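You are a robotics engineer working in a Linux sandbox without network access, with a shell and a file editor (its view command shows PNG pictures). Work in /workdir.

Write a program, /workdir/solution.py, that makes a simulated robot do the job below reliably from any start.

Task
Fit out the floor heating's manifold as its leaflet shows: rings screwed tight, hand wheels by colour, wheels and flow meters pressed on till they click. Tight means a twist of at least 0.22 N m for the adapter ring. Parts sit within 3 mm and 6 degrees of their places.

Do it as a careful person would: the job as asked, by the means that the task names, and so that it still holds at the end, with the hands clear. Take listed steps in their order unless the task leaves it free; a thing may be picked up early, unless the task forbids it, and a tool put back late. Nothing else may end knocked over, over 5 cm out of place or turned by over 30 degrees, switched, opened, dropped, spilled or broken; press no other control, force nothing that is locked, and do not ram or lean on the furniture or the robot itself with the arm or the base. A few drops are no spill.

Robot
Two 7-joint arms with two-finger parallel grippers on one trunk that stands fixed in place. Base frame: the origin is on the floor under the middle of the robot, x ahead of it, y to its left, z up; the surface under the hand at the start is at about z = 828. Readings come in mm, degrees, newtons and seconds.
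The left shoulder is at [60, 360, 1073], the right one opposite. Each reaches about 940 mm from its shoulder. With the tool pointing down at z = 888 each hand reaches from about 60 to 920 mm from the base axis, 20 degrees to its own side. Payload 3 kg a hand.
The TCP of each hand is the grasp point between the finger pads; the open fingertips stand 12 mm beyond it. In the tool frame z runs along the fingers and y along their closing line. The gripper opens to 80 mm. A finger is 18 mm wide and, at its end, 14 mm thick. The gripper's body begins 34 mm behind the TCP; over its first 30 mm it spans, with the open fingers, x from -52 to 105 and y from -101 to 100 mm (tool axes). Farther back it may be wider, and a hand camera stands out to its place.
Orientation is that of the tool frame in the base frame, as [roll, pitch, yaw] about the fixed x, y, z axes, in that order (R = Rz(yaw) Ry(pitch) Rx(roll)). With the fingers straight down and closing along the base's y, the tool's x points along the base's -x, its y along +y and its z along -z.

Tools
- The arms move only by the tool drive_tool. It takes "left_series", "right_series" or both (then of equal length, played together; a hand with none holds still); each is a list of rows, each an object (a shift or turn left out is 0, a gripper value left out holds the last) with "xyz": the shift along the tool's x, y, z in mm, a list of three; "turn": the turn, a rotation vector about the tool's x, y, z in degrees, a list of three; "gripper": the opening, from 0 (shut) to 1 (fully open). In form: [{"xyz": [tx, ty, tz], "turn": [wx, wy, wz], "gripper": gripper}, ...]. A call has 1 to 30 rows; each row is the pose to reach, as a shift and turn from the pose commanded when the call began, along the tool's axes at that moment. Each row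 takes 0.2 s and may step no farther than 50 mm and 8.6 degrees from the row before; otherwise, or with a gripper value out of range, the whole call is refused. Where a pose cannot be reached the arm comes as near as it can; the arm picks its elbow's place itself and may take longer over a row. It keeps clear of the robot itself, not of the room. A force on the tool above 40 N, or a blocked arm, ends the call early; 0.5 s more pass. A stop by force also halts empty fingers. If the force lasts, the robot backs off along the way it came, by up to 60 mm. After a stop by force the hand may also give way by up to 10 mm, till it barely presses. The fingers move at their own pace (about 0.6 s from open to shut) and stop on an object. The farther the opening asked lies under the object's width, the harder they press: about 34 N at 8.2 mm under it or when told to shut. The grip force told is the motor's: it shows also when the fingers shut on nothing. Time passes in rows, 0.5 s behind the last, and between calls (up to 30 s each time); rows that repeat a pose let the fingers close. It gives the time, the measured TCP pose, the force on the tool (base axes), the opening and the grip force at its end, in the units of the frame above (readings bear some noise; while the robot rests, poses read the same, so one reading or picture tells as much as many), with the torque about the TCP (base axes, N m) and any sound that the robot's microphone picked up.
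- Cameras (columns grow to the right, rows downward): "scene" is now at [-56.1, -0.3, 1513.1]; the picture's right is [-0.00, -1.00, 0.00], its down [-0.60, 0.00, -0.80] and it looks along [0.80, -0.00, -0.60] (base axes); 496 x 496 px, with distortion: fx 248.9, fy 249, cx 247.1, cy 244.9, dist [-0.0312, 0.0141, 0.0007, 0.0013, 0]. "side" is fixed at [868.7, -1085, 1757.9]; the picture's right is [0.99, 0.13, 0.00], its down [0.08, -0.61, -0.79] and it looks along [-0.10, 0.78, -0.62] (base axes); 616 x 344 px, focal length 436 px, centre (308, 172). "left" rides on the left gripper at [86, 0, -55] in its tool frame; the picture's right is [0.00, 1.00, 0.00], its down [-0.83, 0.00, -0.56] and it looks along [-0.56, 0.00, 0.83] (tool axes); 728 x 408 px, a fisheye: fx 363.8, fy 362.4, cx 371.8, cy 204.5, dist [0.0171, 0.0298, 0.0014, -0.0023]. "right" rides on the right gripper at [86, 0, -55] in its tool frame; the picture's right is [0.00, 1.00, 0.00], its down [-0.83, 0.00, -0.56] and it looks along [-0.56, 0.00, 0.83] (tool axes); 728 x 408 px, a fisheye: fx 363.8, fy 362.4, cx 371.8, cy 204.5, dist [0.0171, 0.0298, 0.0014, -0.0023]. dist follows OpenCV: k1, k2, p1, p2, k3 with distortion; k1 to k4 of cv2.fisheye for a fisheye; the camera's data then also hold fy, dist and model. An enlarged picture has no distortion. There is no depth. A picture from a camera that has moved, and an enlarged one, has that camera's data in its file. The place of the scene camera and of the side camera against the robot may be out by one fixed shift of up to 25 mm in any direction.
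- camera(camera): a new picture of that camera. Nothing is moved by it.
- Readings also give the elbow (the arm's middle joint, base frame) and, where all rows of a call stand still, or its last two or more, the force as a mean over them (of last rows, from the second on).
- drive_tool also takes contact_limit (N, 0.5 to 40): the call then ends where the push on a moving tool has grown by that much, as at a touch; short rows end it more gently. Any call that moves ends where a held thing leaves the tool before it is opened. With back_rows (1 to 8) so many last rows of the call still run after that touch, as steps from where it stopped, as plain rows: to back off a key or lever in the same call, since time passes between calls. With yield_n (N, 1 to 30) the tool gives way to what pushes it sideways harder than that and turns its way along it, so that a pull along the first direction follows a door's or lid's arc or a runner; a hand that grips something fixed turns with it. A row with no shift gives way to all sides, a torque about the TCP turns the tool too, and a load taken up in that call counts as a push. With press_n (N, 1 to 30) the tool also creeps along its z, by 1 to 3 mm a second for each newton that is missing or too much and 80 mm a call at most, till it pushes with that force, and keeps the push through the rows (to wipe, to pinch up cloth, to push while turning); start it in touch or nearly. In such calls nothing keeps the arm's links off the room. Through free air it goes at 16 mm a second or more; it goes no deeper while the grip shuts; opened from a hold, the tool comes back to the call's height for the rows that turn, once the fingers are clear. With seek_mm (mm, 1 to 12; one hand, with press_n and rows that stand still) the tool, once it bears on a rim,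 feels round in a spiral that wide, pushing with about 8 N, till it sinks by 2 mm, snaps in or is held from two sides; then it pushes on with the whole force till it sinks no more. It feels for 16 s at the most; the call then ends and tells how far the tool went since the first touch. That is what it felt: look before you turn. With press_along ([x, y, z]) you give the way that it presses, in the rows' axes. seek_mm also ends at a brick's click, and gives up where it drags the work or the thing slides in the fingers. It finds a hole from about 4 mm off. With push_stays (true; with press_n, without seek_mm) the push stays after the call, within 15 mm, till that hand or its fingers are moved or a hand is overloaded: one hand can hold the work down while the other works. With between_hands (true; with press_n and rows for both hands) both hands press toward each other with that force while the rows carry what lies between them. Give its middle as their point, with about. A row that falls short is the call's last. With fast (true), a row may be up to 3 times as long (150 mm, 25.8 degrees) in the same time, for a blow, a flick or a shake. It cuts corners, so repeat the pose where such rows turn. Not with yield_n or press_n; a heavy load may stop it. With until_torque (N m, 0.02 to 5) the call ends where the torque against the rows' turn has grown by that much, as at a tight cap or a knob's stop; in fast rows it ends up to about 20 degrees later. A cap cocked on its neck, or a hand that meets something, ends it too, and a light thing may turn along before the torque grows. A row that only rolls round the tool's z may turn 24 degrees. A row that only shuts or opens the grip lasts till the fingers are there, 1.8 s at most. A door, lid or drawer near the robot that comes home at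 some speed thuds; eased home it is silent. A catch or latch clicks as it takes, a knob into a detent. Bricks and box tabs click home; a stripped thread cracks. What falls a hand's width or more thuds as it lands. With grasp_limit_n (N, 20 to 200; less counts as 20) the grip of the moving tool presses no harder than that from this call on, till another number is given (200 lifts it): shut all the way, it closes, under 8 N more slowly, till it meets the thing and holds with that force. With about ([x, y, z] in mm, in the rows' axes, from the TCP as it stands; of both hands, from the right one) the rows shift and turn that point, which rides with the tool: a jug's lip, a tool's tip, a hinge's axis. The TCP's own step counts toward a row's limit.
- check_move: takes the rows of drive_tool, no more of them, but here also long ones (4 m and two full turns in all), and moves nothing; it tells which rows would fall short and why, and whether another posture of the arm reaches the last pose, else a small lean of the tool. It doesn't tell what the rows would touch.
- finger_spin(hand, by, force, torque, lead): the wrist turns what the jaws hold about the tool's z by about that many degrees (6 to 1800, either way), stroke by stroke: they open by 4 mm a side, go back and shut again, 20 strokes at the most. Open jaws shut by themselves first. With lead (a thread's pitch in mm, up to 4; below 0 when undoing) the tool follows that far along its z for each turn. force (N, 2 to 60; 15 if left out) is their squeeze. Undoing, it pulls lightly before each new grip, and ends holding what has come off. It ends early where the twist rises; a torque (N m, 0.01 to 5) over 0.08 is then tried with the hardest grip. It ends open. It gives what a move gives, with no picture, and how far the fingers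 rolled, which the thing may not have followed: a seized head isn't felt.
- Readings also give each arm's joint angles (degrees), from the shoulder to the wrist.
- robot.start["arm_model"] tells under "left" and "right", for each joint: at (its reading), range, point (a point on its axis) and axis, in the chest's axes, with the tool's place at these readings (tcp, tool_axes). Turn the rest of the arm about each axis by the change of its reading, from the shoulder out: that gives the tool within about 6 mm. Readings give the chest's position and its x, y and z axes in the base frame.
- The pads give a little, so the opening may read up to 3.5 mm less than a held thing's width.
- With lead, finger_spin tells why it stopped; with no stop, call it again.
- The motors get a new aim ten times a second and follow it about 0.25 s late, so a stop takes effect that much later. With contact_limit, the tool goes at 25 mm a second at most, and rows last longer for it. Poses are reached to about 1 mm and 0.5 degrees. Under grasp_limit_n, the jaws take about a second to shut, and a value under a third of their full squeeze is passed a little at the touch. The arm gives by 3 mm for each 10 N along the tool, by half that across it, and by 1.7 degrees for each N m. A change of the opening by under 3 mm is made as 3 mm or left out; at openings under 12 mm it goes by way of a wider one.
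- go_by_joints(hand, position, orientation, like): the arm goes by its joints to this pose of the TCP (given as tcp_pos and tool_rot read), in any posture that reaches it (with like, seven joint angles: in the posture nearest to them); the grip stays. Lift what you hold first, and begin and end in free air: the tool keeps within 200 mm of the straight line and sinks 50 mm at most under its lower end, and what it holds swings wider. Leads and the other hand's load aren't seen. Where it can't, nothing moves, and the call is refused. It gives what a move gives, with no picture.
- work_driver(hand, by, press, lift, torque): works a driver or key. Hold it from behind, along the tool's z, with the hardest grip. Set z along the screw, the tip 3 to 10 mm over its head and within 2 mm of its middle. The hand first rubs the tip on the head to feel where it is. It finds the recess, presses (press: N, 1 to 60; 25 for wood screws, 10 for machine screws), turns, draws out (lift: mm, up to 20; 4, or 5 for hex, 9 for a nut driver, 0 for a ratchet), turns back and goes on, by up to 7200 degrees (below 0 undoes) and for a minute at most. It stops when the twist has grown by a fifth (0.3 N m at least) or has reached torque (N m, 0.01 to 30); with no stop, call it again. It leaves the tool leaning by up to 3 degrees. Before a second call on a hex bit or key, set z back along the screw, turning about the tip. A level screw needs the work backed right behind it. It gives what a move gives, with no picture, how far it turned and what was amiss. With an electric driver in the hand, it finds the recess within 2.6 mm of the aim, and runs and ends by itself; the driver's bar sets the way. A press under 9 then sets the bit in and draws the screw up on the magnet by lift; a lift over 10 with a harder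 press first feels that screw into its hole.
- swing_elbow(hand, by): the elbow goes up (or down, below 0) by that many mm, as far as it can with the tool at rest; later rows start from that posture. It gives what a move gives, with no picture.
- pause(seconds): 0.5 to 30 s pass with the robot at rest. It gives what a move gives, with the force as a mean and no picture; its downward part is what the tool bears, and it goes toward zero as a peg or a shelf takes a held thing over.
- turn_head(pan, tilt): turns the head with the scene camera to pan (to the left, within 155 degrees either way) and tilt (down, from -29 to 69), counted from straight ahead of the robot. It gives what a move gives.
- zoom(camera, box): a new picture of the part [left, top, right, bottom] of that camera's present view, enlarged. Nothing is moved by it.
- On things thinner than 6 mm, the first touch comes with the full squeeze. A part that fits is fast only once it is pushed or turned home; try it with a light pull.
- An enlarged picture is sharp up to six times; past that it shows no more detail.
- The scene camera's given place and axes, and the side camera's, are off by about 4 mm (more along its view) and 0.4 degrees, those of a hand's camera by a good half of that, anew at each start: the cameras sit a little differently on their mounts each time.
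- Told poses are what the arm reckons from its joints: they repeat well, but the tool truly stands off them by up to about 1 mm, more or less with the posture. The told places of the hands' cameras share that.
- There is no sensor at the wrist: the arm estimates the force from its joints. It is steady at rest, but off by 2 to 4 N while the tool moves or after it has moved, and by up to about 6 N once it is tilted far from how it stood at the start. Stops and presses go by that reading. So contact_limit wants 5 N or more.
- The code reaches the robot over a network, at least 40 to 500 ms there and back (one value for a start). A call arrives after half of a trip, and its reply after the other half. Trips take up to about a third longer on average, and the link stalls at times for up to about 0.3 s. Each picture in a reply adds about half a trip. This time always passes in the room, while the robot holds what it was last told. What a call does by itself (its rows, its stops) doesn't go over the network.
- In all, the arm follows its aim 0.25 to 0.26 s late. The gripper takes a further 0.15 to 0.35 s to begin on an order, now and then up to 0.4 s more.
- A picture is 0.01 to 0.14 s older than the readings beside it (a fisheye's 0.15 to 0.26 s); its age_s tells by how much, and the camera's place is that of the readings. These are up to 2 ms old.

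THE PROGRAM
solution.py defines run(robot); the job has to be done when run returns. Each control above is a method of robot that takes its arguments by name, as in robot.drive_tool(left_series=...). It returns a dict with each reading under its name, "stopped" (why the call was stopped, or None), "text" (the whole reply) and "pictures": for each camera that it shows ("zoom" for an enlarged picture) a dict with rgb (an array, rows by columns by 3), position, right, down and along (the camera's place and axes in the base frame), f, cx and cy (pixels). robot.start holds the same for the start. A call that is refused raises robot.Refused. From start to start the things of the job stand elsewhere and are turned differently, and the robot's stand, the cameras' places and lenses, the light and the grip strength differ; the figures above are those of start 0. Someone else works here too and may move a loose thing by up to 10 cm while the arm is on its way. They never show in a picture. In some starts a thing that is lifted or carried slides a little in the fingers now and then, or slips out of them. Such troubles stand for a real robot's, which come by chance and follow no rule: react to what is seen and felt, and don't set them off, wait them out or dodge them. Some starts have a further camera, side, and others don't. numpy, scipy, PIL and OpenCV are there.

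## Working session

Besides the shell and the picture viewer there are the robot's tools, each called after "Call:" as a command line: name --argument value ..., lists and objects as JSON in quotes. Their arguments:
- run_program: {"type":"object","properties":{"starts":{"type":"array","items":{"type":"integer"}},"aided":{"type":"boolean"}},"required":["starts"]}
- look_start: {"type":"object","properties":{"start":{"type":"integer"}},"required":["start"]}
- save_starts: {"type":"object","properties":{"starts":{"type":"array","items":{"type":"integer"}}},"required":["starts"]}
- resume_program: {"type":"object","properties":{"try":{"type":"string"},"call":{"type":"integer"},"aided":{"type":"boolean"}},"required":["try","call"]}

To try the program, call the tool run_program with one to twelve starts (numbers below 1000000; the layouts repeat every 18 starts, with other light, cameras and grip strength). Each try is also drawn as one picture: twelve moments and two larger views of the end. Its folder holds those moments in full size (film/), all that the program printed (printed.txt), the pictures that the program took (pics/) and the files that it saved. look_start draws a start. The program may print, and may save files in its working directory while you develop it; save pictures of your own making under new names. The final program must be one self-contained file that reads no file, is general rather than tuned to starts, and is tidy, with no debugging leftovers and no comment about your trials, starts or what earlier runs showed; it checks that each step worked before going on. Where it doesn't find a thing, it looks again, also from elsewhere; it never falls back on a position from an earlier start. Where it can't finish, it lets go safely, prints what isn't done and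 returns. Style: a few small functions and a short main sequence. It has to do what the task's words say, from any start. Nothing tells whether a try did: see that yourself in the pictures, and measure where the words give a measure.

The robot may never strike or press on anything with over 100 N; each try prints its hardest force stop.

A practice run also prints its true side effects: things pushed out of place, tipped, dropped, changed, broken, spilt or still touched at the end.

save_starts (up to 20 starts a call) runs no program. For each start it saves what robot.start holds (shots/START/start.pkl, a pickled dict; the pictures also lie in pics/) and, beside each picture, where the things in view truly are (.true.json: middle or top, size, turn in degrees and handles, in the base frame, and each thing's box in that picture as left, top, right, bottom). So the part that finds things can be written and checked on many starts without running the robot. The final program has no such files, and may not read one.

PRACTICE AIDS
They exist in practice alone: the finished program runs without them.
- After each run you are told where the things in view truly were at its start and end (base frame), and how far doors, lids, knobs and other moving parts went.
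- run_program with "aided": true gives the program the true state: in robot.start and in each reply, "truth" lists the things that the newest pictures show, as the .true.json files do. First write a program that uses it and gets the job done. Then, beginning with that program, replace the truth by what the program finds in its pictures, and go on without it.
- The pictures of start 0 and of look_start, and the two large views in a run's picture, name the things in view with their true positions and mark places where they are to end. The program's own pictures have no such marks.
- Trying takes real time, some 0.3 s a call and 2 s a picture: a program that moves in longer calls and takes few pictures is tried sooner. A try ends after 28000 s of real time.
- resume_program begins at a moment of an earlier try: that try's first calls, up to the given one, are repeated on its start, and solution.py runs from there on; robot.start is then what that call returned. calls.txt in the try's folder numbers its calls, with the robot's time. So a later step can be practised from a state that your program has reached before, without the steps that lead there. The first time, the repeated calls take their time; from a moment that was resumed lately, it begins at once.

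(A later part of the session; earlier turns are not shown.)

```bash
cd /workdir && cat src/1_base.py src/2_vision.py
```

```text
"""Fit out a floor heating manifold: valve inserts, adapter rings, hand wheels, flow meters.

Lengths are in mm, angles in degrees, places in the robot's base frame.
"""
import itertools
from contextlib import suppress
from dataclasses import dataclass, replace

import cv2
import numpy as np
from scipy.optimize import least_squares
from scipy.spatial.transform import Rotation

X, Y, UP = np.eye(3)
FLAT = np.array([1.0, 1.0, 0.0])
COUNTER = 828.0
LEAD = 1.5  # of the rings' thread


class Trouble(Exception):
    """A step did not work out."""


class Lost(Trouble):
    """A part has left the fingers."""


def unit(v):
    return v / (np.linalg.norm(v, axis=-1, keepdims=True) + 1e-12)


def turn(axis, degrees):
    x, y, z = axis
    cross = np.array([[0, -z, y], [z, 0, -x], [-y, x, 0]])
    angle = np.radians(degrees)
    return np.eye(3) + np.sin(angle) * cross + (1 - np.cos(angle)) * cross @ cross


def rotation(vector):
    return Rotation.from_rotvec(vector, degrees=True).as_matrix()


def rotation_vector(matrix):
    return Rotation.from_matrix(matrix).as_rotvec(degrees=True)


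def swing(a, b):
    """The rotation vector of the shortest turn from direction a to direction b."""
    axis = np.cross(a, b)
    sine = np.linalg.norm(axis)
    return (axis / sine if sine > 1e-9 else X) * np.degrees(np.arctan2(sine, a @ b))


def bearing(v):
    return np.degrees(np.arctan2(v[1], v[0]))


def tilt_of(direction):
    return np.degrees(np.arccos(np.clip(direction[2], -1, 1)))


def tool_axes(heading, lean=0.0):
    """Fingers down, tips leaning along the heading; the camera is on the side it comes from."""
    return turn(UP, heading) @ np.diag([-1.0, 1.0, -1.0]) @ turn(Y, -lean)


@dataclass(eq=False)
class Pose:
    """A place and axes: of a hand's TCP, or of a thing's middle on the counter (x away, y left)."""
    origin: np.ndarray
    axes: np.ndarray
    score: float = 0.0

    def place(self, *local):
        return self.origin + self.axes @ np.array(local, float)

    def local(self, point):
        return (point - self.origin) @ self.axes

    def moved(self, matrix, shift):
        return replace(self, origin=matrix @ self.origin + shift, axes=matrix @ self.axes)

    def shifted(self, shift):
        return replace(self, origin=self.origin + shift)

    @property
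    def lean(self):
        return tilt_of(-self.axes[:, 2])

    @property
    def heading(self):
        return bearing(-self.axes[:, 0])

    def resembles(self, other):
        return (np.linalg.norm(self.origin - other.origin) < 12
                and np.linalg.norm(rotation_vector(self.axes.T @ other.axes)) < 18)


# ------------------------------------------------------------------------------- the things

@dataclass(frozen=True)
class Shape:
    """A round thing.

    Bands are (from, to, radius, radius, colour), lines drawn on it (height, radius), and the
    bore is (height, radius, colour). Tilts are those at which it can rest. Grips are the heights
    down to which the fingertips may reach. It slides in by `depth`, and then rests `proud`
    above its seat.
    """
    name: str
    colour: str
    bands: tuple
    lines: tuple = ()
    bore: tuple = (0, 0, None)
    tilts: tuple = (0,)
    grips: tuple = ()
    depth: float = 0.0
    proud: float = 0.0
    clicks: bool = False
    doubt: float = 1.15  # a lower likeness than this is taken for something else

    @property
    def height(self):
        return self.bands[-1][1]

    @property
    def radius(self):
        return max(max(band[2:4]) for band in self.bands)

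    def colours(self, tilt):
        """The bands' colours. One that mirrors looks like the floor as long as it stands."""
        mirrored = self.colour if tilt > 20 else None
        return np.array([mirrored if band[4] == "mirror" else band[4] for band in self.bands], object)

    def heart(self, tilt):
        """The height of the middle of its main colour."""
        return np.mean([band[:2] for band, colour in zip(self.bands, self.colours(tilt))
                        if colour == self.colour])

    def sag(self, tilt):
        """How far it reaches below its foot at a tilt."""
        sine, cosine = np.sin(np.radians(tilt)), np.cos(np.radians(tilt))
        return max(b[2 + end] * sine - b[end] * cosine for b in self.bands for end in (0, 1))

    def radius_at(self, h):
        heights = [v for band in self.bands for v in (band[0], band[1] - 1e-6)]
        return np.interp(h, heights, [r for band in self.bands for r in band[2:4]], -1, -1)


INSERT = Shape("valve insert", "steel",
               ((0, 1.6, 6.6, 7.8, "mirror"), (1.6, 20, 7.8, 7.8, "mirror"),
                (20, 23, 11.8, 11.8, "steel"), (23, 36, 7.7, 7.7, "steel"), (36, 41, 1.5, 1.5, "steel")),
               lines=((5.2, 7.9), (7, 7.9), (12.2, 7.9), (14, 7.9)),
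               tilts=(0, 78.7), grips=(26,), depth=20, doubt=0.85)
RING = Shape("adapter ring", "black", ((0, 16, 17.6, 17.6, "black"),), bore=(16, 8.5, None),
             tilts=(0, 90), grips=(3, 10), depth=10, proud=4)
METER = Shape("flow meter", "red",
              ((0, 15, 6.3, 6.3, "brass"), (15, 29, 12.1, 12.1, "red"), (29, 62.5, 7.9, 7.9, None)),
              lines=((5.9, 6.4), (7.1, 6.4)),
              tilts=(0, 97.4), grips=(32, 16), depth=14, clicks=True, proud=1.5, doubt=0.92)
WHEELS = {colour: Shape(colour + " hand wheel", colour,
                        ((0, 35, 21.6, 20.2, colour), (35, 40, 20.2, 18.2, colour)),
                        tilts=(0, 92.3), grips=(17,), depth=8, clicks=True, proud=1.2)
          for colour in ("red", "yellow", "green", "blue")}
SPIGOT = Shape("spigot", None, ((0, 16, 12.5, 12.5, "brass"),), bore=(16, 8.25, "bore"))
SOCKET = Shape("socket", None, ((0, 16, 12.3, 12.3, "brass"),), ((16, 8.4),), (13.8, 6.95, "bore"))


@dataclass(eq=False)
class Part:
    """A round thing at a place: the middle of its lower end and the direction to its upper."""
    shape: Shape
    foot: np.ndarray
    axis: np.ndarray
    score: float = 0.0

    def at(self, height):
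        return self.foot + height * self.axis

    @property
    def middle(self):
        return self.at(self.shape.height / 2)

    @property
    def tilt(self):
        return tilt_of(self.axis)

    def moved(self, matrix, shift):
        return replace(self, foot=matrix @ self.foot + shift, axis=matrix @ self.axis)

    def seen_from(self, pose):
        return self.moved(pose.axes.T, -pose.origin @ pose.axes)

    def carried_by(self, pose):
        return self.moved(pose.axes, pose.origin)


@dataclass(eq=False)
class Tray(Pose):
    name: str = ""
    HALF, FLOOR, RIM = np.array([99.0, 130.0]), 4.0, 12.5
    CUPS = {"green tray": [(48.3, y, 11.5, 18) for y in (96, 32, -32, -96)],
            "white tray": [(x, y, 10.3, 16) for x, y in
                           ((49.5, -45), (-20.4, -45), (19.6, -98), (-55.3, -98))]}
    REPEATS = ()

    def holds(self, point):
        return bool(np.all(abs(self.local(point)[:2]) < self.HALF))

    def cups(self):
        return [Part(Shape("cup", None, ((0, top, r, r, None),)), self.place(x, y, 0), UP)
                for x, y, r, top in self.CUPS[self.name]]

    def corners(self, inset=0.0):
        x, y = self.HALF - inset
        return [self.place(a * x, b * y, self.RIM) for a, b in ((1, 1), (1, -1), (-1, -1), (-1, 1))]

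    def marks(self, eye):
        corners, edges, spots = self.corners(), [], []
        for a, b in zip(corners, np.roll(corners, -1, 0)):
            out = np.cross(UP, unit(b - a))
            line = np.linspace(a, b, 40)[3:-3]
            if (eye - a) @ out > 0.35 * (eye - a) @ UP:
                line = line - 3.5 * out - (self.RIM - 2) * UP
            edges += [[*point, *unit(b - a)] for point in line]
            spots += [[*point + off * out, weight / 28] for point in line[2::5] for off, weight in
                      ((-45, 0.3), (-12, 0.3), (-2.5, 0.4), (2.5, -0.6), (9, -0.4))]
        return Marks(np.array(edges), {self.name: np.array(spots)})


@dataclass(eq=False)
class Manifold(Pose):
    """Stations count from left to right; `fitted` lists (shape, station) of what is on it."""
    fitted: tuple = ()
    name = "manifold"
    ACROSS = (93.0, 31.0, -31.0, -93.0)
    BACK, FRONT = 42.0, -36.2
    REPEATS = (-62.0, 62.0)  # shifted sideways by these, it looks much the same

    def seat(self, shape, station):
        """A part as it sits when it is home."""
        x, z = {SPIGOT: (self.BACK, 64), INSERT: (self.BACK, 60), RING: (self.BACK, 72),
                SOCKET: (self.FRONT, 48), METER: (self.FRONT, 49)}.get(shape, (self.BACK, 79))
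        return Part(shape, self.place(x, self.ACROSS[station], z), UP)

    def parts(self):
        own = itertools.product((SPIGOT, SOCKET), range(4))
        return [self.seat(shape, station) for shape, station in (*own, *self.fitted)]

    def marks(self, eye):
        marks = marks_of(self.parts(), eye)
        bars = np.array([[*self.place(x, sign * y, z), weight / 20]
                         for x, z in ((self.FRONT, 46), (self.BACK, 59)) for sign in (-1, 1)
                         for y, weight in ((62, 0.5), (114, 1), (142, -1), (165, -1))])
        marks.spots["brass"] = np.vstack([marks.spots.get("brass", bars[:0]), bars])
        return marks


# ----------------------------------------------------------------------------------- seeing

COLOURS = {  # hue, its tolerance, range of saturation, range of brightness
    "red": (1, 11, 0.6, 2, 0.07, 2), "yellow": (52, 9, 0.58, 2, 0.25, 2),
    "green": (124, 22, 0.45, 2, 0.12, 2), "blue": (223, 25, 0.5, 2, 0.07, 2),
    "brass": (38, 15, 0.62, 2, 0.1, 2), "bore": (0, 999, -1, 2, -1, 0.1),
    "black": (0, 999, -1, 0.24, -1, 0.26), "steel": (0, 999, -1, 0.32, 0.2, 2),
    "wood": (24, 9, 0.38, 0.76, 0.1, 2),
    "green tray": (140, 30, 0.25, 2, -1, 2), "white tray": (0, 999, -1, 0.28, 0.3, 2)}


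def blur(image, sigma):
    return cv2.GaussianBlur(image, (0, 0), sigma) if sigma else image


def above(value, limit, softness):
    return np.clip(0.5 + (value - limit) / softness, 0, 1)


class View:
    """A hand camera's picture; `fix` is a shift and a turn of the camera along its own axes."""

    def __init__(self, picture, fix=np.zeros(6)):
        self.picture = picture
        self.rgb = np.asarray(picture["rgb"], np.float32) / 255
        self.free = np.ones(self.rgb.shape[:2], np.float32)
        self.maps = {("free", 0): self.free}
        self.mount(fix)

    def hide(self, corners):
        """Disregard what lies behind a solid with these corners."""
        cv2.fillConvexPoly(self.free, cv2.convexHull(self.pixels(corners).astype(np.int32)), 0)

    def mount(self, fix):
        axes = np.array([self.picture[key] for key in ("right", "down", "along")], float)
        self.eye = np.asarray(self.picture["position"], float) + fix[:3] @ axes
        self.axes = rotation(fix[3:]) @ axes

    def pixels(self, points):
        picture = self.picture
        x, y, z = np.moveaxis((points - self.eye) @ self.axes.T, -1, 0)
        k, r = picture["dist"], np.sqrt(x * x + y * y) + 1e-9
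        t = np.arctan2(r, z)
        s = t * t
        gain = t * (1 + s * (k[0] + s * (k[1] + s * (k[2] + s * k[3])))) / r
        return np.stack([picture["cx"] + picture["f"] * gain * x,
                         picture["cy"] + picture["fy"] * gain * y], -1)

    def shows(self, points, margin=3):
        uv = self.pixels(points)
        return np.all((uv > margin) & (uv < np.array(self.rgb.shape[1::-1]) - margin), -1)

    def map(self, name, sigma=0):
        """How much each pixel has of a colour; for "edges", the doubled direction of edges."""
        if (name, sigma) not in self.maps:
            self.maps[name, sigma] = (blur(self.map(name), sigma) if sigma else
                                      self.edges() if name == "edges" else self.colour(name))
        return self.maps[name, sigma]

    def colour(self, name):
        hue, spread, pale, vivid, dark, bright = COLOURS[name]
        h, s, v = cv2.split(cv2.cvtColor(blur(self.rgb, 1.0), cv2.COLOR_RGB2HSV))
        s = s * v / (v + 0.02)
        return (above(spread, abs((h - hue + 180) % 360 - 180), 6) * above(s, pale, 0.14)
                * above(vivid, s, 0.14) * above(v, dark, 0.08) * above(bright, v, 0.08) * self.free)

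    def edges(self):
        smooth = blur(self.rgb, 0.9)
        gx, gy = (cv2.Sobel(smooth, -1, *order, scale=0.125) for order in ((1, 0), (0, 1)))
        xx, yy, xy = (gx * gx).sum(2), (gy * gy).sum(2), (gx * gy).sum(2)
        faint = 0.002 + 0.03 * blur(smooth.mean(2), 4)
        energy = np.sqrt((xx + yy + faint ** 2) * (blur(xx + yy, 2.5) + faint ** 2))
        return np.dstack([xx - yy, 2 * xy]) * (self.free / energy)[..., None]

    def sample(self, name, points, sigma=0):
        """The map's values at a grid (rows, columns, 3) of points."""
        uv = self.pixels(points).astype(np.float32)
        return cv2.remap(self.map(name, sigma), uv, None, cv2.INTER_LINEAR)


@dataclass
class Marks:
    """What a thing should look like.

    Edges are rows of point and tangent; spots are, for each colour, rows of point and weight.
    """
    edges: np.ndarray
    spots: dict


def cross_axes(axis, towards):
    side = np.cross(axis, towards)
    side = unit(side if side @ side > 1e-6 else np.cross(axis, X + 0.1 * Y))
    return side, np.cross(side, axis)


def cast(part, starts, directions, steps, shrink=0.0):
    """At which height rays first enter a part, whether they do, and where."""
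    points = starts[:, None] + steps[:, None] * directions[:, None] - part.foot
    h = points @ part.axis
    r = np.sqrt(np.maximum((points * points).sum(2) - h * h, 0))
    within = r < part.shape.radius_at(h) - shrink
    first = np.arange(len(h)), within.argmax(1)
    return h[first], within.any(1), points[first] + part.foot


def unhidden(points, eye, parts, reach=60):
    """Which points no part hides from the eye."""
    rays, free = unit(eye - points), np.ones(len(points), bool)
    for part in parts:
        near = free & (np.linalg.norm(np.cross(rays, part.middle - points), axis=1)
                       < np.hypot(part.shape.height / 2, part.shape.radius))
        free[near] = ~cast(part, points[near], rays[near], np.arange(0.8, reach, 1.5), 0.15)[1]
    return free


def outline(part, eye):
    """Points and tangents of those edges of a part that can be seen from the eye."""
    shape, points, tangents = part.shape, [], []
    side, front = cross_axes(part.axis, eye - part.middle)
    circles = {(band[end], band[2 + end]) for band in shape.bands for end in (0, 1)}
    for h, r in [shape.bore[:2], *circles, *shape.lines]:
        angles = np.linspace(0, 2 * np.pi, int(2.6 * r), endpoint=False)[:, None]
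        points += [part.at(h) + r * (np.cos(angles) * front + np.sin(angles) * side)]
        tangents += [np.cos(angles) * side - np.sin(angles) * front]
    for (low, high, r0, r1, _), sign in itertools.product(shape.bands, (-1, 1)):
        cosine = min(r0 / max((eye - part.middle) @ front, 1e-6), 1)
        out = cosine * front + sign * np.sqrt(1 - cosine ** 2) * side
        a, b = part.at(low) + r0 * out, part.at(high) + r1 * out
        count = int(np.linalg.norm(np.cross(unit(a - eye), b - a)) / 2.2)
        points += [a + (np.arange(count)[:, None] + 0.5) / max(count, 1) * (b - a)]
        tangents += [np.tile(unit(b - a), (count, 1))]
    bore, points, tangents = len(points[0]), np.vstack(points), np.vstack(tangents)
    seen = unhidden(points, eye, [part])
    seen[:bore] = (eye - part.at(shape.height)) @ part.axis > 0
    return np.column_stack([points, tangents])[seen]


def colour_spots(part, eye):
    """Points that should show a colour (weight > 0) or should not show the main one (< 0)."""
    shape, gaze = part.shape, unit(part.middle - eye)
    side, along = cross_axes(gaze, part.axis)
    step, reach = max(shape.radius / 5, 2), np.hypot(shape.height / 2, shape.radius)
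    u, v = np.meshgrid(*(np.arange(-(size // step) - 3, size // step + 4) * step
                         for size in (shape.radius, reach)))
    plane = part.middle + u.reshape(-1, 1) * side + v.reshape(-1, 1) * along
    h, hit, points = cast(part, plane, unit(plane - eye), np.arange(-reach, reach, 1.2))
    colours = shape.colours(part.tilt)[np.searchsorted([band[1] for band in shape.bands[:-1]], h)]
    rays, mouth = plane - eye, part.at(shape.bore[0]) - eye
    off = rays * (mouth @ part.axis / (rays @ part.axis + 1e-9))[:, None] - mouth
    if mouth @ part.axis < 0:
        colours[np.linalg.norm(off, axis=1) < shape.bore[1]] = shape.bore[2]
    points, spots = np.where(hit[:, None], points, plane), {}
    for colour in set(colours[hit]) - {None}:
        own = hit & (colours == colour)
        weights = own / np.sqrt(own.sum() * np.sum(hit & colours.astype(bool)))
        if colour == shape.colour:
            grown = cv2.dilate(own.reshape(u.shape).astype(np.uint8), np.ones((5, 5)))
            halo = (grown.ravel() > 0) & ~hit
            weights = weights - halo / max(halo.sum(), 1)
        spots[colour] = np.column_stack([points, weights])[weights != 0]
    return spots


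def marks_of(parts, eye, screens=()):
    """The marks of some parts, without those that they or the screens hide from each other."""
    edges, spots = [], {}
    for part in parts:
        others = [other for other in (*parts, *screens) if other is not part]
        rows = outline(part, eye)
        edges.append(rows[unhidden(rows[:, :3], eye, others, 90)])
        for colour, rows in colour_spots(part, eye).items():
            spots.setdefault(colour, []).append(rows[unhidden(rows[:, :3], eye, others, 90)])
    spots = {colour: np.vstack(rows) for colour, rows in spots.items()}
    total = sum(np.maximum(rows[:, 3], 0).sum() for rows in spots.values())
    return Marks(np.vstack(edges), {colour: rows * [1, 1, 1, 1 / max(total, 0.3)]
                                    for colour, rows in spots.items() if len(rows)})


def colour_likeness(view, spots, matrices, shifts, sigma):
    return sum(view.sample(colour, rows[:, :3] @ matrices + shifts[:, None], sigma) @ rows[:, 3]
               for colour, rows in spots.items())


def likeness(view, marks, matrices, shifts, sigma=0, colour_share=1.0):
    """How well the picture agrees with the marks, for each of many small moves of them."""
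    shown = view.shows(marks.edges[:, :3])
    if shown.sum() < 12:
        return np.zeros(len(shifts))
    points, tangents = np.hsplit(marks.edges[shown], 2)
    dx, dy = unit(view.pixels(points + 0.1 * tangents) - view.pixels(points)).T
    wanted = np.column_stack([dy * dy - dx * dx, -2 * dx * dy]) / len(shown)
    matrices = matrices.transpose(0, 2, 1)
    edges = view.sample("edges", points @ matrices + shifts[:, None], sigma)
    colours = colour_likeness(view, marks.spots, matrices, shifts, sigma)
    return np.einsum("ijk,jk->i", edges, wanted) + colour_share * colours


def fit(view, marks, pivot, slides, turns=(), finest=0.15, stiffness=0.0):
    """Search, coarse to fine, the move of the marks that suits the picture best.

    Slides are vectors as long as the search is wide; turns likewise are rotation vectors about
    the pivot. Returns the move as matrix and shift, and its score.
    """
    slides, turns = np.reshape(slides, (-1, 3)), np.reshape(turns, (-1, 3))
    count, widest = len(slides) + len(turns), np.linalg.norm(slides, axis=1).max()
    half = 3 if count < 4 else 2
    grid = np.array(list(itertools.product(range(-half, half + 1), repeat=count))) / half
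    scale = view.picture["f"] / np.linalg.norm(pivot - view.eye)
    best, span = np.zeros(count), 1.0
    while True:
        tries, step = best + span * grid, span * widest / half
        matrices = rotation(tries[:, len(slides):] @ turns)
        shifts = pivot - matrices @ pivot + tries[:, :len(slides)] @ slides
        sigma = min((0, 1, 2, 4, 8), key=lambda s: abs(s - 0.4 * step * scale))
        scores = likeness(view, marks, matrices, shifts, sigma, min(step / 1.5, 1))
        k = np.argmax(scores - stiffness * (tries ** 2).sum(1))
        if step < finest:
            return matrices[k], shifts[k], likeness(view, marks, matrices[[k]], shifts[[k]])[0]
        best, span = tries[k], span * (0.4 if half == 3 else 0.5)


def fit_part(view, part, slides, turns=(), screens=(), plain=False, **options):
    marks = Marks(outline(part, view.eye), {}) if plain else marks_of([part], view.eye, screens)
    matrix, shift, score = fit(view, marks, part.middle, slides, turns, **options)
    return replace(part.moved(matrix, shift), score=score)


def scan(view, marks, pivot, reach, step, yaws=(0,), most=1):
    """The level moves, within reach, at which the colours of the marks suit best."""
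    gx, gy = np.meshgrid(*(np.arange(-size, size + 1, step) for size in reach))
    offsets = gx.reshape(-1, 1) * X + gy.reshape(-1, 1) * Y
    every = {colour: 1 + len(rows) // 140 for colour, rows in marks.spots.items()}
    spots = {colour: rows[::every[colour]] * [1, 1, 1, every[colour]]
             for colour, rows in marks.spots.items()}
    sigma = 2 if step * view.picture["f"] > 4 * np.linalg.norm(pivot - view.eye) else 1
    matrices = [turn(UP, yaw) for yaw in yaws]
    scores = np.array([colour_likeness(view, spots, m.T, offsets + pivot - m @ pivot, sigma)
                       for m in matrices])
    best = scores.max(0).reshape(gx.shape).astype(np.float32)
    peaks = np.flatnonzero((best == cv2.dilate(best, np.ones((7, 7)))) & (best > 0.15))
    moves = []
    for k in peaks[np.argsort(-best.ravel()[peaks])][:most]:
        matrix = matrices[scores[:, k].argmax()]
        moves.append((matrix, offsets[k] + pivot - matrix @ pivot))
    return moves
```

```bash
cd /workdir && cat src/3_find.py log.py lg.py build.py; cat t36.py; cat t33.py; cat t17.py
```

```text
def refit_stand(view, stand, span=6.0):
    marks = stand.marks(view.eye)
    matrix, shift, score = fit(view, marks, stand.origin, [span * X, span * Y], [span * UP / 2.4])
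    return replace(stand.moved(matrix, shift), score=score)


def likeliest(things):
    return max(things, key=lambda thing: thing.score)


def find_stand(view, guess, reach):
    """Look for the manifold or a tray within reach of a guess."""
    moves = scan(view, guess.marks(view.eye), guess.origin, reach, 6, np.arange(-24, 25, 4), 3)
    best = likeliest([refit_stand(view, guess, 9),
                      *(refit_stand(view, guess.moved(*move), 9) for move in moves)])
    alike = [refit_stand(view, best.shifted(y * best.axes[:, 1]), 9) for y in guess.REPEATS]
    return refit_stand(view, likeliest([best, *alike]), 3)


def resting(shape, view, point, tilt, heading, floor_at):
    """The part at rest whose heart is seen where the point is."""
    axis = turn(UP, heading) @ turn(Y, tilt) @ UP
    heart = point
    for _ in range(2):
        z = floor_at(heart) + shape.sag(tilt) + shape.heart(tilt) * axis[2]
        heart = view.eye + (point - view.eye) * (z - view.eye[2]) / (point - view.eye)[2]
    return Part(shape, heart - shape.heart(tilt) * axis, axis)


def refit_part(view, part, span=4.0, screens=(), finest=0.15):
    turns = [] if abs(part.axis[2]) > 0.9 else [2.5 * span * UP]
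    return fit_part(view, part, [span * X, span * Y], turns, screens, finest=finest)


def refit_held(view, part, closing):
    """A part between the jaws, by its edges. It has slid far only if that suits much better."""
    ray = unit(part.middle - view.eye)
    across = np.cross(closing, ray)
    near = fit_part(view, part, [2.5 * ray, 4 * across], [7 * closing], plain=True, stiffness=0.15)
    far = likeliest(fit_part(view, replace(part, foot=part.foot + a * ray + b * across),
                             [4 * ray, 2.5 * across], [15 * closing], plain=True, finest=0.3)
                    for a in (-10, 0, 10) for b in (-8, -4, 0, 4, 8))
    return far if far.score > near.score + 0.16 else near


def recognise(view, shape, point, floor_at, screens, tilts):
    """The way of resting in which a part at this point of the picture suits it best."""
    best = None
    for tilt in tilts:
        guesses = [resting(shape, view, point, tilt, heading, floor_at)
                   for heading in (range(0, 360, 24) if tilt else (0,))]
        rough = [fit_part(view, guess, [9 * X, 9 * Y], screens=screens, finest=1.5)
                 for guess in guesses]
        for guess in sorted(rough, key=lambda part: -part.score)[:3]:
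            part = refit_part(view, guess, 6, screens, 1)
            part = resting(shape, view, part.at(shape.heart(tilt)), tilt, bearing(part.axis), floor_at)
            part = refit_part(view, part, 2, screens)
            if best is None or part.score > best.score + 0.15 * (tilt not in shape.tilts):
                best = part
        if best.score > shape.doubt + 0.5:
            break
    return best


def find_parts(view, shape, centre, reach, floor_at, screens, most, tilts):
    """What may be parts of a shape, within reach of a centre."""
    guess = Part(shape, centre * FLAT + floor_at(centre) * UP, UP)
    moves = scan(view, marks_of([guess], view.eye), guess.foot, reach, 4, most=most)
    return [recognise(view, shape, guess.at(shape.heart(0)) + shift, floor_at, screens, tilts)
            for _, shift in moves]


def sightings(view, manifold):
    """Where the mouths of the manifold's sockets and spigots are: on it, and in the picture."""
    rows = []
    for part in manifold.parts():
        seen = fit_part(view, part, [4 * X, 4 * Y], finest=0.08)
        if view.shows(part.at(16), 25) and seen.score > 1.2:
            rows.append([*manifold.local(part.at(16)), *view.pixels(seen.at(16))])
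    return np.reshape(rows, (-1, 5))


def camera_fix(views, manifold):
    """How a camera sits on its mount, from several views of the manifold; and the misfit."""
    seen = [sightings(view, refit_stand(view, manifold, 9)) for view in views]
    if sum(len(rows) > 3 for rows in seen) < 3:
        return np.zeros(6), np.inf

    def misses(values):
        axes, origin = turn(UP, values[6]) @ manifold.axes, manifold.origin + [*values[7:], 0]
        errors = [values[:6] / [1.5, 1.5, 3, 0.25, 0.25, 0.25]]
        for view, rows in zip(views, seen):
            view.mount(values[:6])
            errors.append((view.pixels(rows[:, :3] @ axes.T + origin) - rows[:, 3:]).ravel() / 0.3)
        return np.concatenate(errors)

    best = least_squares(misses, np.zeros(9), loss="soft_l1")
    return best.x[:6], 0.3 * np.median(abs(best.fun))


def wood_ends(view, start, direction, length):
    """How far the bare counter is seen to go on from a point."""
    points = start + np.arange(length)[:, None] * direction
    other = (view.sample("wood", points[None])[0] < 0.4) & view.shows(points)
    solid = np.convolve(other, np.ones(10), "valid") > 9.5
    return solid.argmax() if solid.any() else length


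def find_leaflet(view, tray):
    """The nearest corner of the foot of the leaflet's easel, which stands left of a tray."""
    rows, side = np.arange(-40, 41, 10), Tray.HALF[1] + 4
    gaps = [side + wood_ends(view, tray.place(x, side, 0), tray.axes[:, 1], 150) for x in rows]
    slope = np.clip(np.median(np.subtract(gaps[4:], gaps[:-4])) / 40, -0.25, 0.25)
    edge = Pose(tray.place(0, np.median(gaps), 0), turn(UP, np.degrees(slope)) @ tray.axes)
    line = np.array([edge.place(x, 8, 0) for x in range(-165, 165)])
    hidden = 1 - view.sample("free", line[None])[0]
    other = 0.5 - view.sample("wood", line[None])[0] - 0.5 * hidden
    fits = np.convolve(other, np.r_[[-3] * 12, [1] * 192, [-3] * 12], "valid")
    return replace(edge, origin=line[fits.argmax() + 12] - 8 * edge.axes[:, 1])


def collar_colours(view, manifold):
    """The colour that is marked round each spigot."""
    rim = [r * turn(UP, angle) @ X for angle in range(0, 360, 10) for r in (14, 16)]
    spigots = [manifold.seat(SPIGOT, station) for station in range(4)]
    collars = np.array([spigot.at(-5) + rim for spigot in spigots])
    seen = [unhidden(points, view.eye, spigots) for points in collars]
    shares = {colour: (view.sample(colour, collars) * seen).sum(1) for colour in WHEELS}
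    return max(itertools.permutations(WHEELS),
               key=lambda order: sum(shares[colour][k] for k, colour in enumerate(order)))
# ---- dev logging
import time as _t, traceback as _tb, pickle as _pk, os as _os, sys as _sys, json as _js
np.set_printoptions(precision=1, suppress=True, linewidth=200)
_LOG = open("log.txt", "w"); _S = dict(n=0, clock=0, depth=0)
def _log(*a): print(f"[{_S['n']:4d} {_S['clock']:4.0f}]" + "  " * _S['depth'], *a, file=_LOG, flush=True)
def _d(x):
    if isinstance(x, Option): return f"<opt {x.cost:.1f} at {x.pose.origin} h{x.pose.heading:.0f} lean{x.pose.lean:.0f} span{x.span:.0f}+{x.slack:.0f}>"
    if isinstance(x, Part): return f"<{x.shape.name} {x.foot} t{x.tilt:.0f} b{bearing(x.axis):.0f} s{x.score:.2f}>"
    if isinstance(x, Pose): return f"<{x.origin} y{bearing(x.axes[:,0]):.1f} s{x.score:.2f}>"
    if isinstance(x, Arm): return x.side
    if isinstance(x, Shape): return x.name
    if isinstance(x, View): return "view"
    if isinstance(x, (list, tuple)): return "[" + " ".join(map(_d, x[:6])) + "]"
    if isinstance(x, float): return f"{x:.2f}"
    return str(x)[:60]
def _wrap(cls, name, after=None, before=True):
    if not hasattr(cls, name): return
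    f = getattr(cls, name)
    def g(self, *a, **k):
        if before: _log(name, *map(_d, a)); _S['depth'] += 1
        try: r = f(self, *a, **k)
        except Trouble as e:
            if not getattr(e, 'told', 0): e.told = 1; _log("TROUBLE", e); print("TROUBLE", _S['n'], name, str(e)[:150])
            raise
        finally: _S['depth'] -= before
        if after: _log(" =" if before else name, after(self, r, *a))
        return r
    g.__name__ = name
    setattr(cls, name, g)
for _n in "fit pick nudge lay_down put_in screw_tight bring_near".split(): _wrap(Fitter, _n)
_wrap(Arm, "press_home", lambda s, r: f"{s.pose.origin} F{s.force}", False)
for _n in "fetch confirm get_bearings".split(): _wrap(Fitter, _n, None, False)
_wrap(Arm, "get_clear", None, False)
_wrap(Bench, "view_manifold", lambda s, r, *a: _d(s.manifold), False)
_wrap(Bench, "search", lambda s, r, *a: _d(r), False)
_wrap(Bench, "calibrate", lambda s, r, a: f"{a.fix}", False)
_wrap(Bench, "survey", lambda s, r, a, sh: " ".join(f"{p.shape.name[:3]}{p.foot[:2].round()}t{p.tilt:.0f}:{p.score:.2f}" for p in s.loose[a]), False)
_wrap(Bench, "inspect", lambda s, r, a, ps: " ".join(_d(p) for p in s.loose[a] if ps and p.shape is ps[0].shape and p not in ps), False)
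_wrap(Arm, "feel_to", lambda s, r, g, *a: f"{r} miss {s.pose.origin - g.origin} F{s.force}", False)
_wrap(Arm, "set_jaws", lambda s, r, *a: f"{float(a[0]):.0f} w{s.width} F{s.force}", False)
_fit_part, _choose, _persist = fit_part, Bench.choose, Fitter.persist
def fit_part(view, part, *a, **k):
    r = _fit_part(view, part, *a, **k)
    who = _sys._getframe(1).f_code.co_name
    if who == "refit_part": who = _sys._getframe(2).f_code.co_name
    if who in ("pick", "confirm", "check_aim"): _log(f"see/{who} d{r.middle - part.middle} turn {np.linalg.norm(swing(part.axis, r.axis)):.1f} s{r.score:.2f}")
    return r
_refit_held = refit_held
def refit_held(view, part, y):
    r = _refit_held(view, part, y)
    _log(f"see/held d{r.middle - part.middle} foot{r.foot - part.foot} turn {swing(part.axis, r.axis) @ y:.1f} s{r.score:.2f}")
    return r
def _ch(s, arm, o, purpose):
    r = _choose(s, arm, o, purpose)
    if purpose != "look": _log("choose", purpose, _d(r))
    return r
Bench.choose = _ch
_free_way = free_way
def free_way(arm, goal, blocks):
    try: return _free_way(arm, goal, blocks)
    except Trouble:
        _pk.dump((arm.side, arm.joints, arm.pose.origin, arm.pose.axes, arm.width, goal.origin, goal.axes, blocks), open(f"way_{_S['n']}.pkl", "wb")); raise
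_SHAPES = {s.name: s for s in (INSERT, RING, METER, *WHEELS.values())}
def _save(job):
    m = job.manifold; st = lambda p: (p.origin, p.axes)
    plain = {k: v for k, v in vars(job).items() if k not in ('left', 'right', 'arms', 'manifold', 'trays', 'loose', 'supplies', 'strays')}
    _pk.dump(dict(step=_S['step'], n=_S['n'], plain=plain, m=st(m), fitted=[(s.name, k) for s, k in m.fitted], start=_S['start'],
                  trays={a.side: (*st(t), t.name) for a, t in job.trays.items()}, fix={a.side: a.fix for a in job.arms}), open(f"ck_{_S['n']}.pkl", "wb"))
def _load(job, c):
    vars(job).update(c['plain'])
    job.manifold = Manifold(*c['m'], fitted=tuple((_SHAPES[n], k) for n, k in c['fitted']))
    for a in job.arms:
        a.fix = c['fix'][a.side]; o, ax, col = c['trays'][a.side]; job.trays[a] = Tray(o, ax, name=col)
def _per(job, step, *a):
    if _sys._getframe(1).f_code.co_name != 'run': return _persist(job, step, *a)
    _S['step'] = _S.get('step', 0) + 1; c = _S.get('ck')
    if c and _S['step'] == 1: _load(job, c)
    if c and _S['step'] <= c['step']: return
    if _S['step'] > _S.get('until', 99): raise SystemExit
    _persist(job, step, *a); _save(job); _log("-- done step", _S['step'])
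Fitter.persist = _per
class _Robot:
    def __init__(s, r): s._r = r; s.start = _S['start']; s.start.update({k: v for k, v in r.start.items() if k != 'pictures'}); s.Refused = r.Refused
    def __getattr__(s, name):
        def call(**k):
            r = getattr(s._r, name)(**k); _S['n'] += 1; _S['clock'] = r.get('clock', _S['clock'])
            h = k.get('hand') or ('left' if 'left_series' in k else 'right')
            extra = [l for l in r['text'].split('\n') if not l.startswith(('left_', 'right_', 'chest', 'head pan', 'clock', 'left joints', 'right joints', 'stopped', 'stops so'))]
            odd = r['stopped'] and 'contact_limit' not in k
            who = {_sys._getframe(i).f_code.co_name for i in (3, 4, 5)}
            if name != 'camera' and (extra or odd or name == 'go_by_joints' or 'seek_mm' in k or 'press_home' in who or ('bring_near' in who and ('shift' in who or 'feel_to' in who)) or 'until_torque' in k):
                _log("*", name, r[h + '_tcp_pos'], r[h + '_tool_rot'], 'F', r[h + '_force'], 'M', r[h + '_moment'], 'w', r[h + '_width'], 'g', r[h + '_grip_force'], 'q4', r[h + '_joint angles'][3], (r['stopped'] or '')[-130:], extra)
            return r
        return call
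_run = run
def run(robot):
    t = _t.time(); _S['start'] = {k: v for k, v in robot.start.items() if k != 'pictures'}
    opt = _js.load(open('/workdir/opt.json'))
    _S['until'] = opt.get('until', 99)
    if robot.start['clock'] > 0:
        _S['ck'] = c = _pk.load(open('/workdir/runs/' + opt['ck'], 'rb')); _S['start'] = dict(c['start']); _S['n'] = c['n']
    try: _run(_Robot(robot))
    except SystemExit: pass
    except Exception: _log(_tb.format_exc()); print("CRASH", _tb.format_exc()[-400:])
    print("real", round(_t.time() - t), "cpu", round(_t.process_time()), "sim", _S['clock'])
import sys
r,a,b=sys.argv[1],int(sys.argv[2]),int(sys.argv[3])
for l in open(f'/workdir/runs/{r}/log.txt'):
    if l[0]=='[' and a<=int(l[1:5])<=b and not l.rstrip().endswith('inspect'): print(l.rstrip()[:int(sys.argv[4]) if len(sys.argv)>4 else 190])
import glob,sys
def build(out='solution.py',extra=None,upto='9'):
    fs=[f for f in sorted(glob.glob('/workdir/src/[0-9]*.py')) if f.split('/')[-1][0]<=upto]
    s=''.join(open(f).read() for f in fs)
    if extra: s+='\n\n'+open(extra).read()
    open('/workdir/'+out,'w').write(s.rstrip('\n')+'\n')
if __name__=='__main__': build(*sys.argv[1:])
from viz import *
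import re
SH={s.name:s for s in (INSERT,RING,METER,*WHEELS.values())}
res={}
for R in ('030_start38','030_start44','032_start31','032_start35'):
    L=open(f'runs/{R}/log.txt').read().split('\n'); cks=sorted(int(f.split('_')[-1][:-4]) for f in glob.glob(f'runs/{R}/ck_*'))
    for i,l in enumerate(L):
        if '] fit ' in l: name,st=re.search(r'fit (.*) (\d)$',l).groups(); st=int(st)
        if 'view_manifold <' in l:
            a=re.search(r'<\[(.*)\] y(\S+)',l); o=np.array(a[1].split(),float); yaw=float(a[2])
        if 'see/held' in l and 'feel_to' in L[i-1]:
            k=int(l[1:5]); c=pickle.load(open(f'runs/{R}/ck_{max(x for x in cks if x<k)}.pkl','rb'))
            M=Manifold(o,turn(UP,yaw),fitted=tuple((SH[n],s) for n,s in c['fitted'])); sh=SH[name]
            v,h=hview(R,k,{INSERT:14,RING:35,METER:16}.get(sh,41))
            load_=M.seat(sh,st); load_=replace(load_,foot=load_.at(sh.proud+sh.depth+7))
            def sc(M): return max(fit_part(v,p,[2.5*X,2.5*Y],screens=[load_,*M.parts()],finest=.5).score for p in M.parts())
            res.setdefault(name.split()[-1],[]).append([sc(M),sc(M.shifted(12*X)),sc(M.shifted(25*Y)),sc(M.shifted(-30*X))])
for k,r in res.items():
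    r=np.array(r); print(k,np.sort(r[:,0])[:8],'moved',np.sort(r[:,1:].ravel())[::-1][:6],np.median(r[:,1:]))
from t31 import *
A=pickle.load(open('lying_all.pkl','rb'))
for n in map(int,sys.argv[1:]):
    j,P=bench(n); L=j.left
    for d in A:
        if d['n']!=n or d['i'] not in (1,8): continue
        v=View(d['pic'],d['fix']); j.trays[L]=T=refit_stand(v,Tray(*d['tray'],name='green tray'),9)
        parts=[]
        for c,t,b in d['lab']:
            ax=turn(UP,b or 0)@turn(Y,t+.5*(t>5))@UP; parts.append(Part(INSERT,c-20.5*ax,ax))
        rings=[Part(RING,np.array(t['centre'])-8*UP,UP) for t in d['truth'] if 'ring' in t['name']]
        j.loose[L]=parts+rings
        for p in parts:
            if p.tilt<20: continue
            t0=time.time()
            g=cheapest(L,j.grasps_for(L,[p],1),j.blocks()); pin=cheapest(L,pinches(p),j.blocks())
            print(n,d['i'],T.local(p.middle).round(),f't{p.tilt:.0f} b{bearing(p.axis):.0f}',desc(g),pin and f'{pin.cost:.1f} span{pin.span:.0f}',round(time.time()-t0,1),flush=True)
            if not(g or pin) or (pin and pin.cost>20):
                class Stop(Exception): pass
                def tr(arm,pose,w): print('   nudge',pose.lean,pose.heading,(pose.place(0,0,12)-HOVER*UP-p.middle).round(),round(time.time()-t0,1)); raise Stop
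                j.travel=tr
                try: j.nudge(L,p)
                except Stop: pass
                except Trouble as e: print(e)
from t16 import *
for n in map(int,sys.argv[1:]):
    t=time.time(); L,R,M,G,W,leaf,P=setup(n)
    fix=[block(np.zeros(3),X,(2000,2000),COUNTER,margin=2),*blocks_behind(M),*blocks_behind(G),*blocks_behind(W),*leaflet_blocks(leaf)]
    def room(): return np.array([*fix,*tray_blocks(G),*tray_blocks(W),*manifold_blocks(M),*(b for ps in P.values() for p in ps for b in part_blocks(p))])
    far=max(np.linalg.norm((s.foot-a.chain.shoulder)*FLAT) for s in M.parts()[:4] for a in (L,R))
    line=f'{n} far{far:.0f} '
    if far>=890:
        os_=[cheapest(a,hooks(M),room()) for a in (L,R)]
        line+='hook '+' '.join(f'{o.cost:.1f}/{o.pose.lean:.0f}' if o else '-' for o in os_)
        M=M.shifted(-42*M.axes[:,0])
    for arm,sh,st in [(L,s,k) for s in (INSERT,RING) for k in (3,2,1,0)]+[(R,w,k) for k,w in enumerate(WHEELS.values())]+[(R,METER,k) for k in range(4)]:
        B=room(); cache={}; opts=[]
        if sh is WHEELS['red']:
            line+=' screw'
            for k in range(4):
                os_=[cheapest(a,ring_grips(a,M.seat(RING,k),B),B) for a in (L,R)]
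                line+=' '+','.join(f'{o.cost:.0f}/{o.pose.lean:.0f}' if o else '-' for o in os_)
            line+=' |'
        for p in P[sh]:
            for g in slanted_grasps(p):
                key=tuple(np.round(np.r_[g.held.axis*20,g.held.foot/4]))
                if key not in cache: cache[key]=cheapest(arm,placements(g,M.seat(sh,st)),B)
                if cache[key]: g.cost+=cache[key].cost; g.p=p; opts.append(g)
        g=cheapest(arm,opts,B)
        pin=cheapest(arm,[o for p in P[sh] if p.tilt>30 for o in pinches(p)],B,g.cost-10 if g else TOO_DEAR)
        if pin: g=pin; line+=' pinch'
        line+=' '+desc(g)
        p=min(P[sh],key=lambda p:np.linalg.norm(p.foot-g.held.carried_by(g.pose).foot)) if g else P[sh][0]
        P[sh].remove(p); M=replace(M,fitted=M.fitted+((sh,st),))
        if st==(0 if arm is L else 3): line+=' |'
    print(line,round(time.time()-t),flush=True)
```

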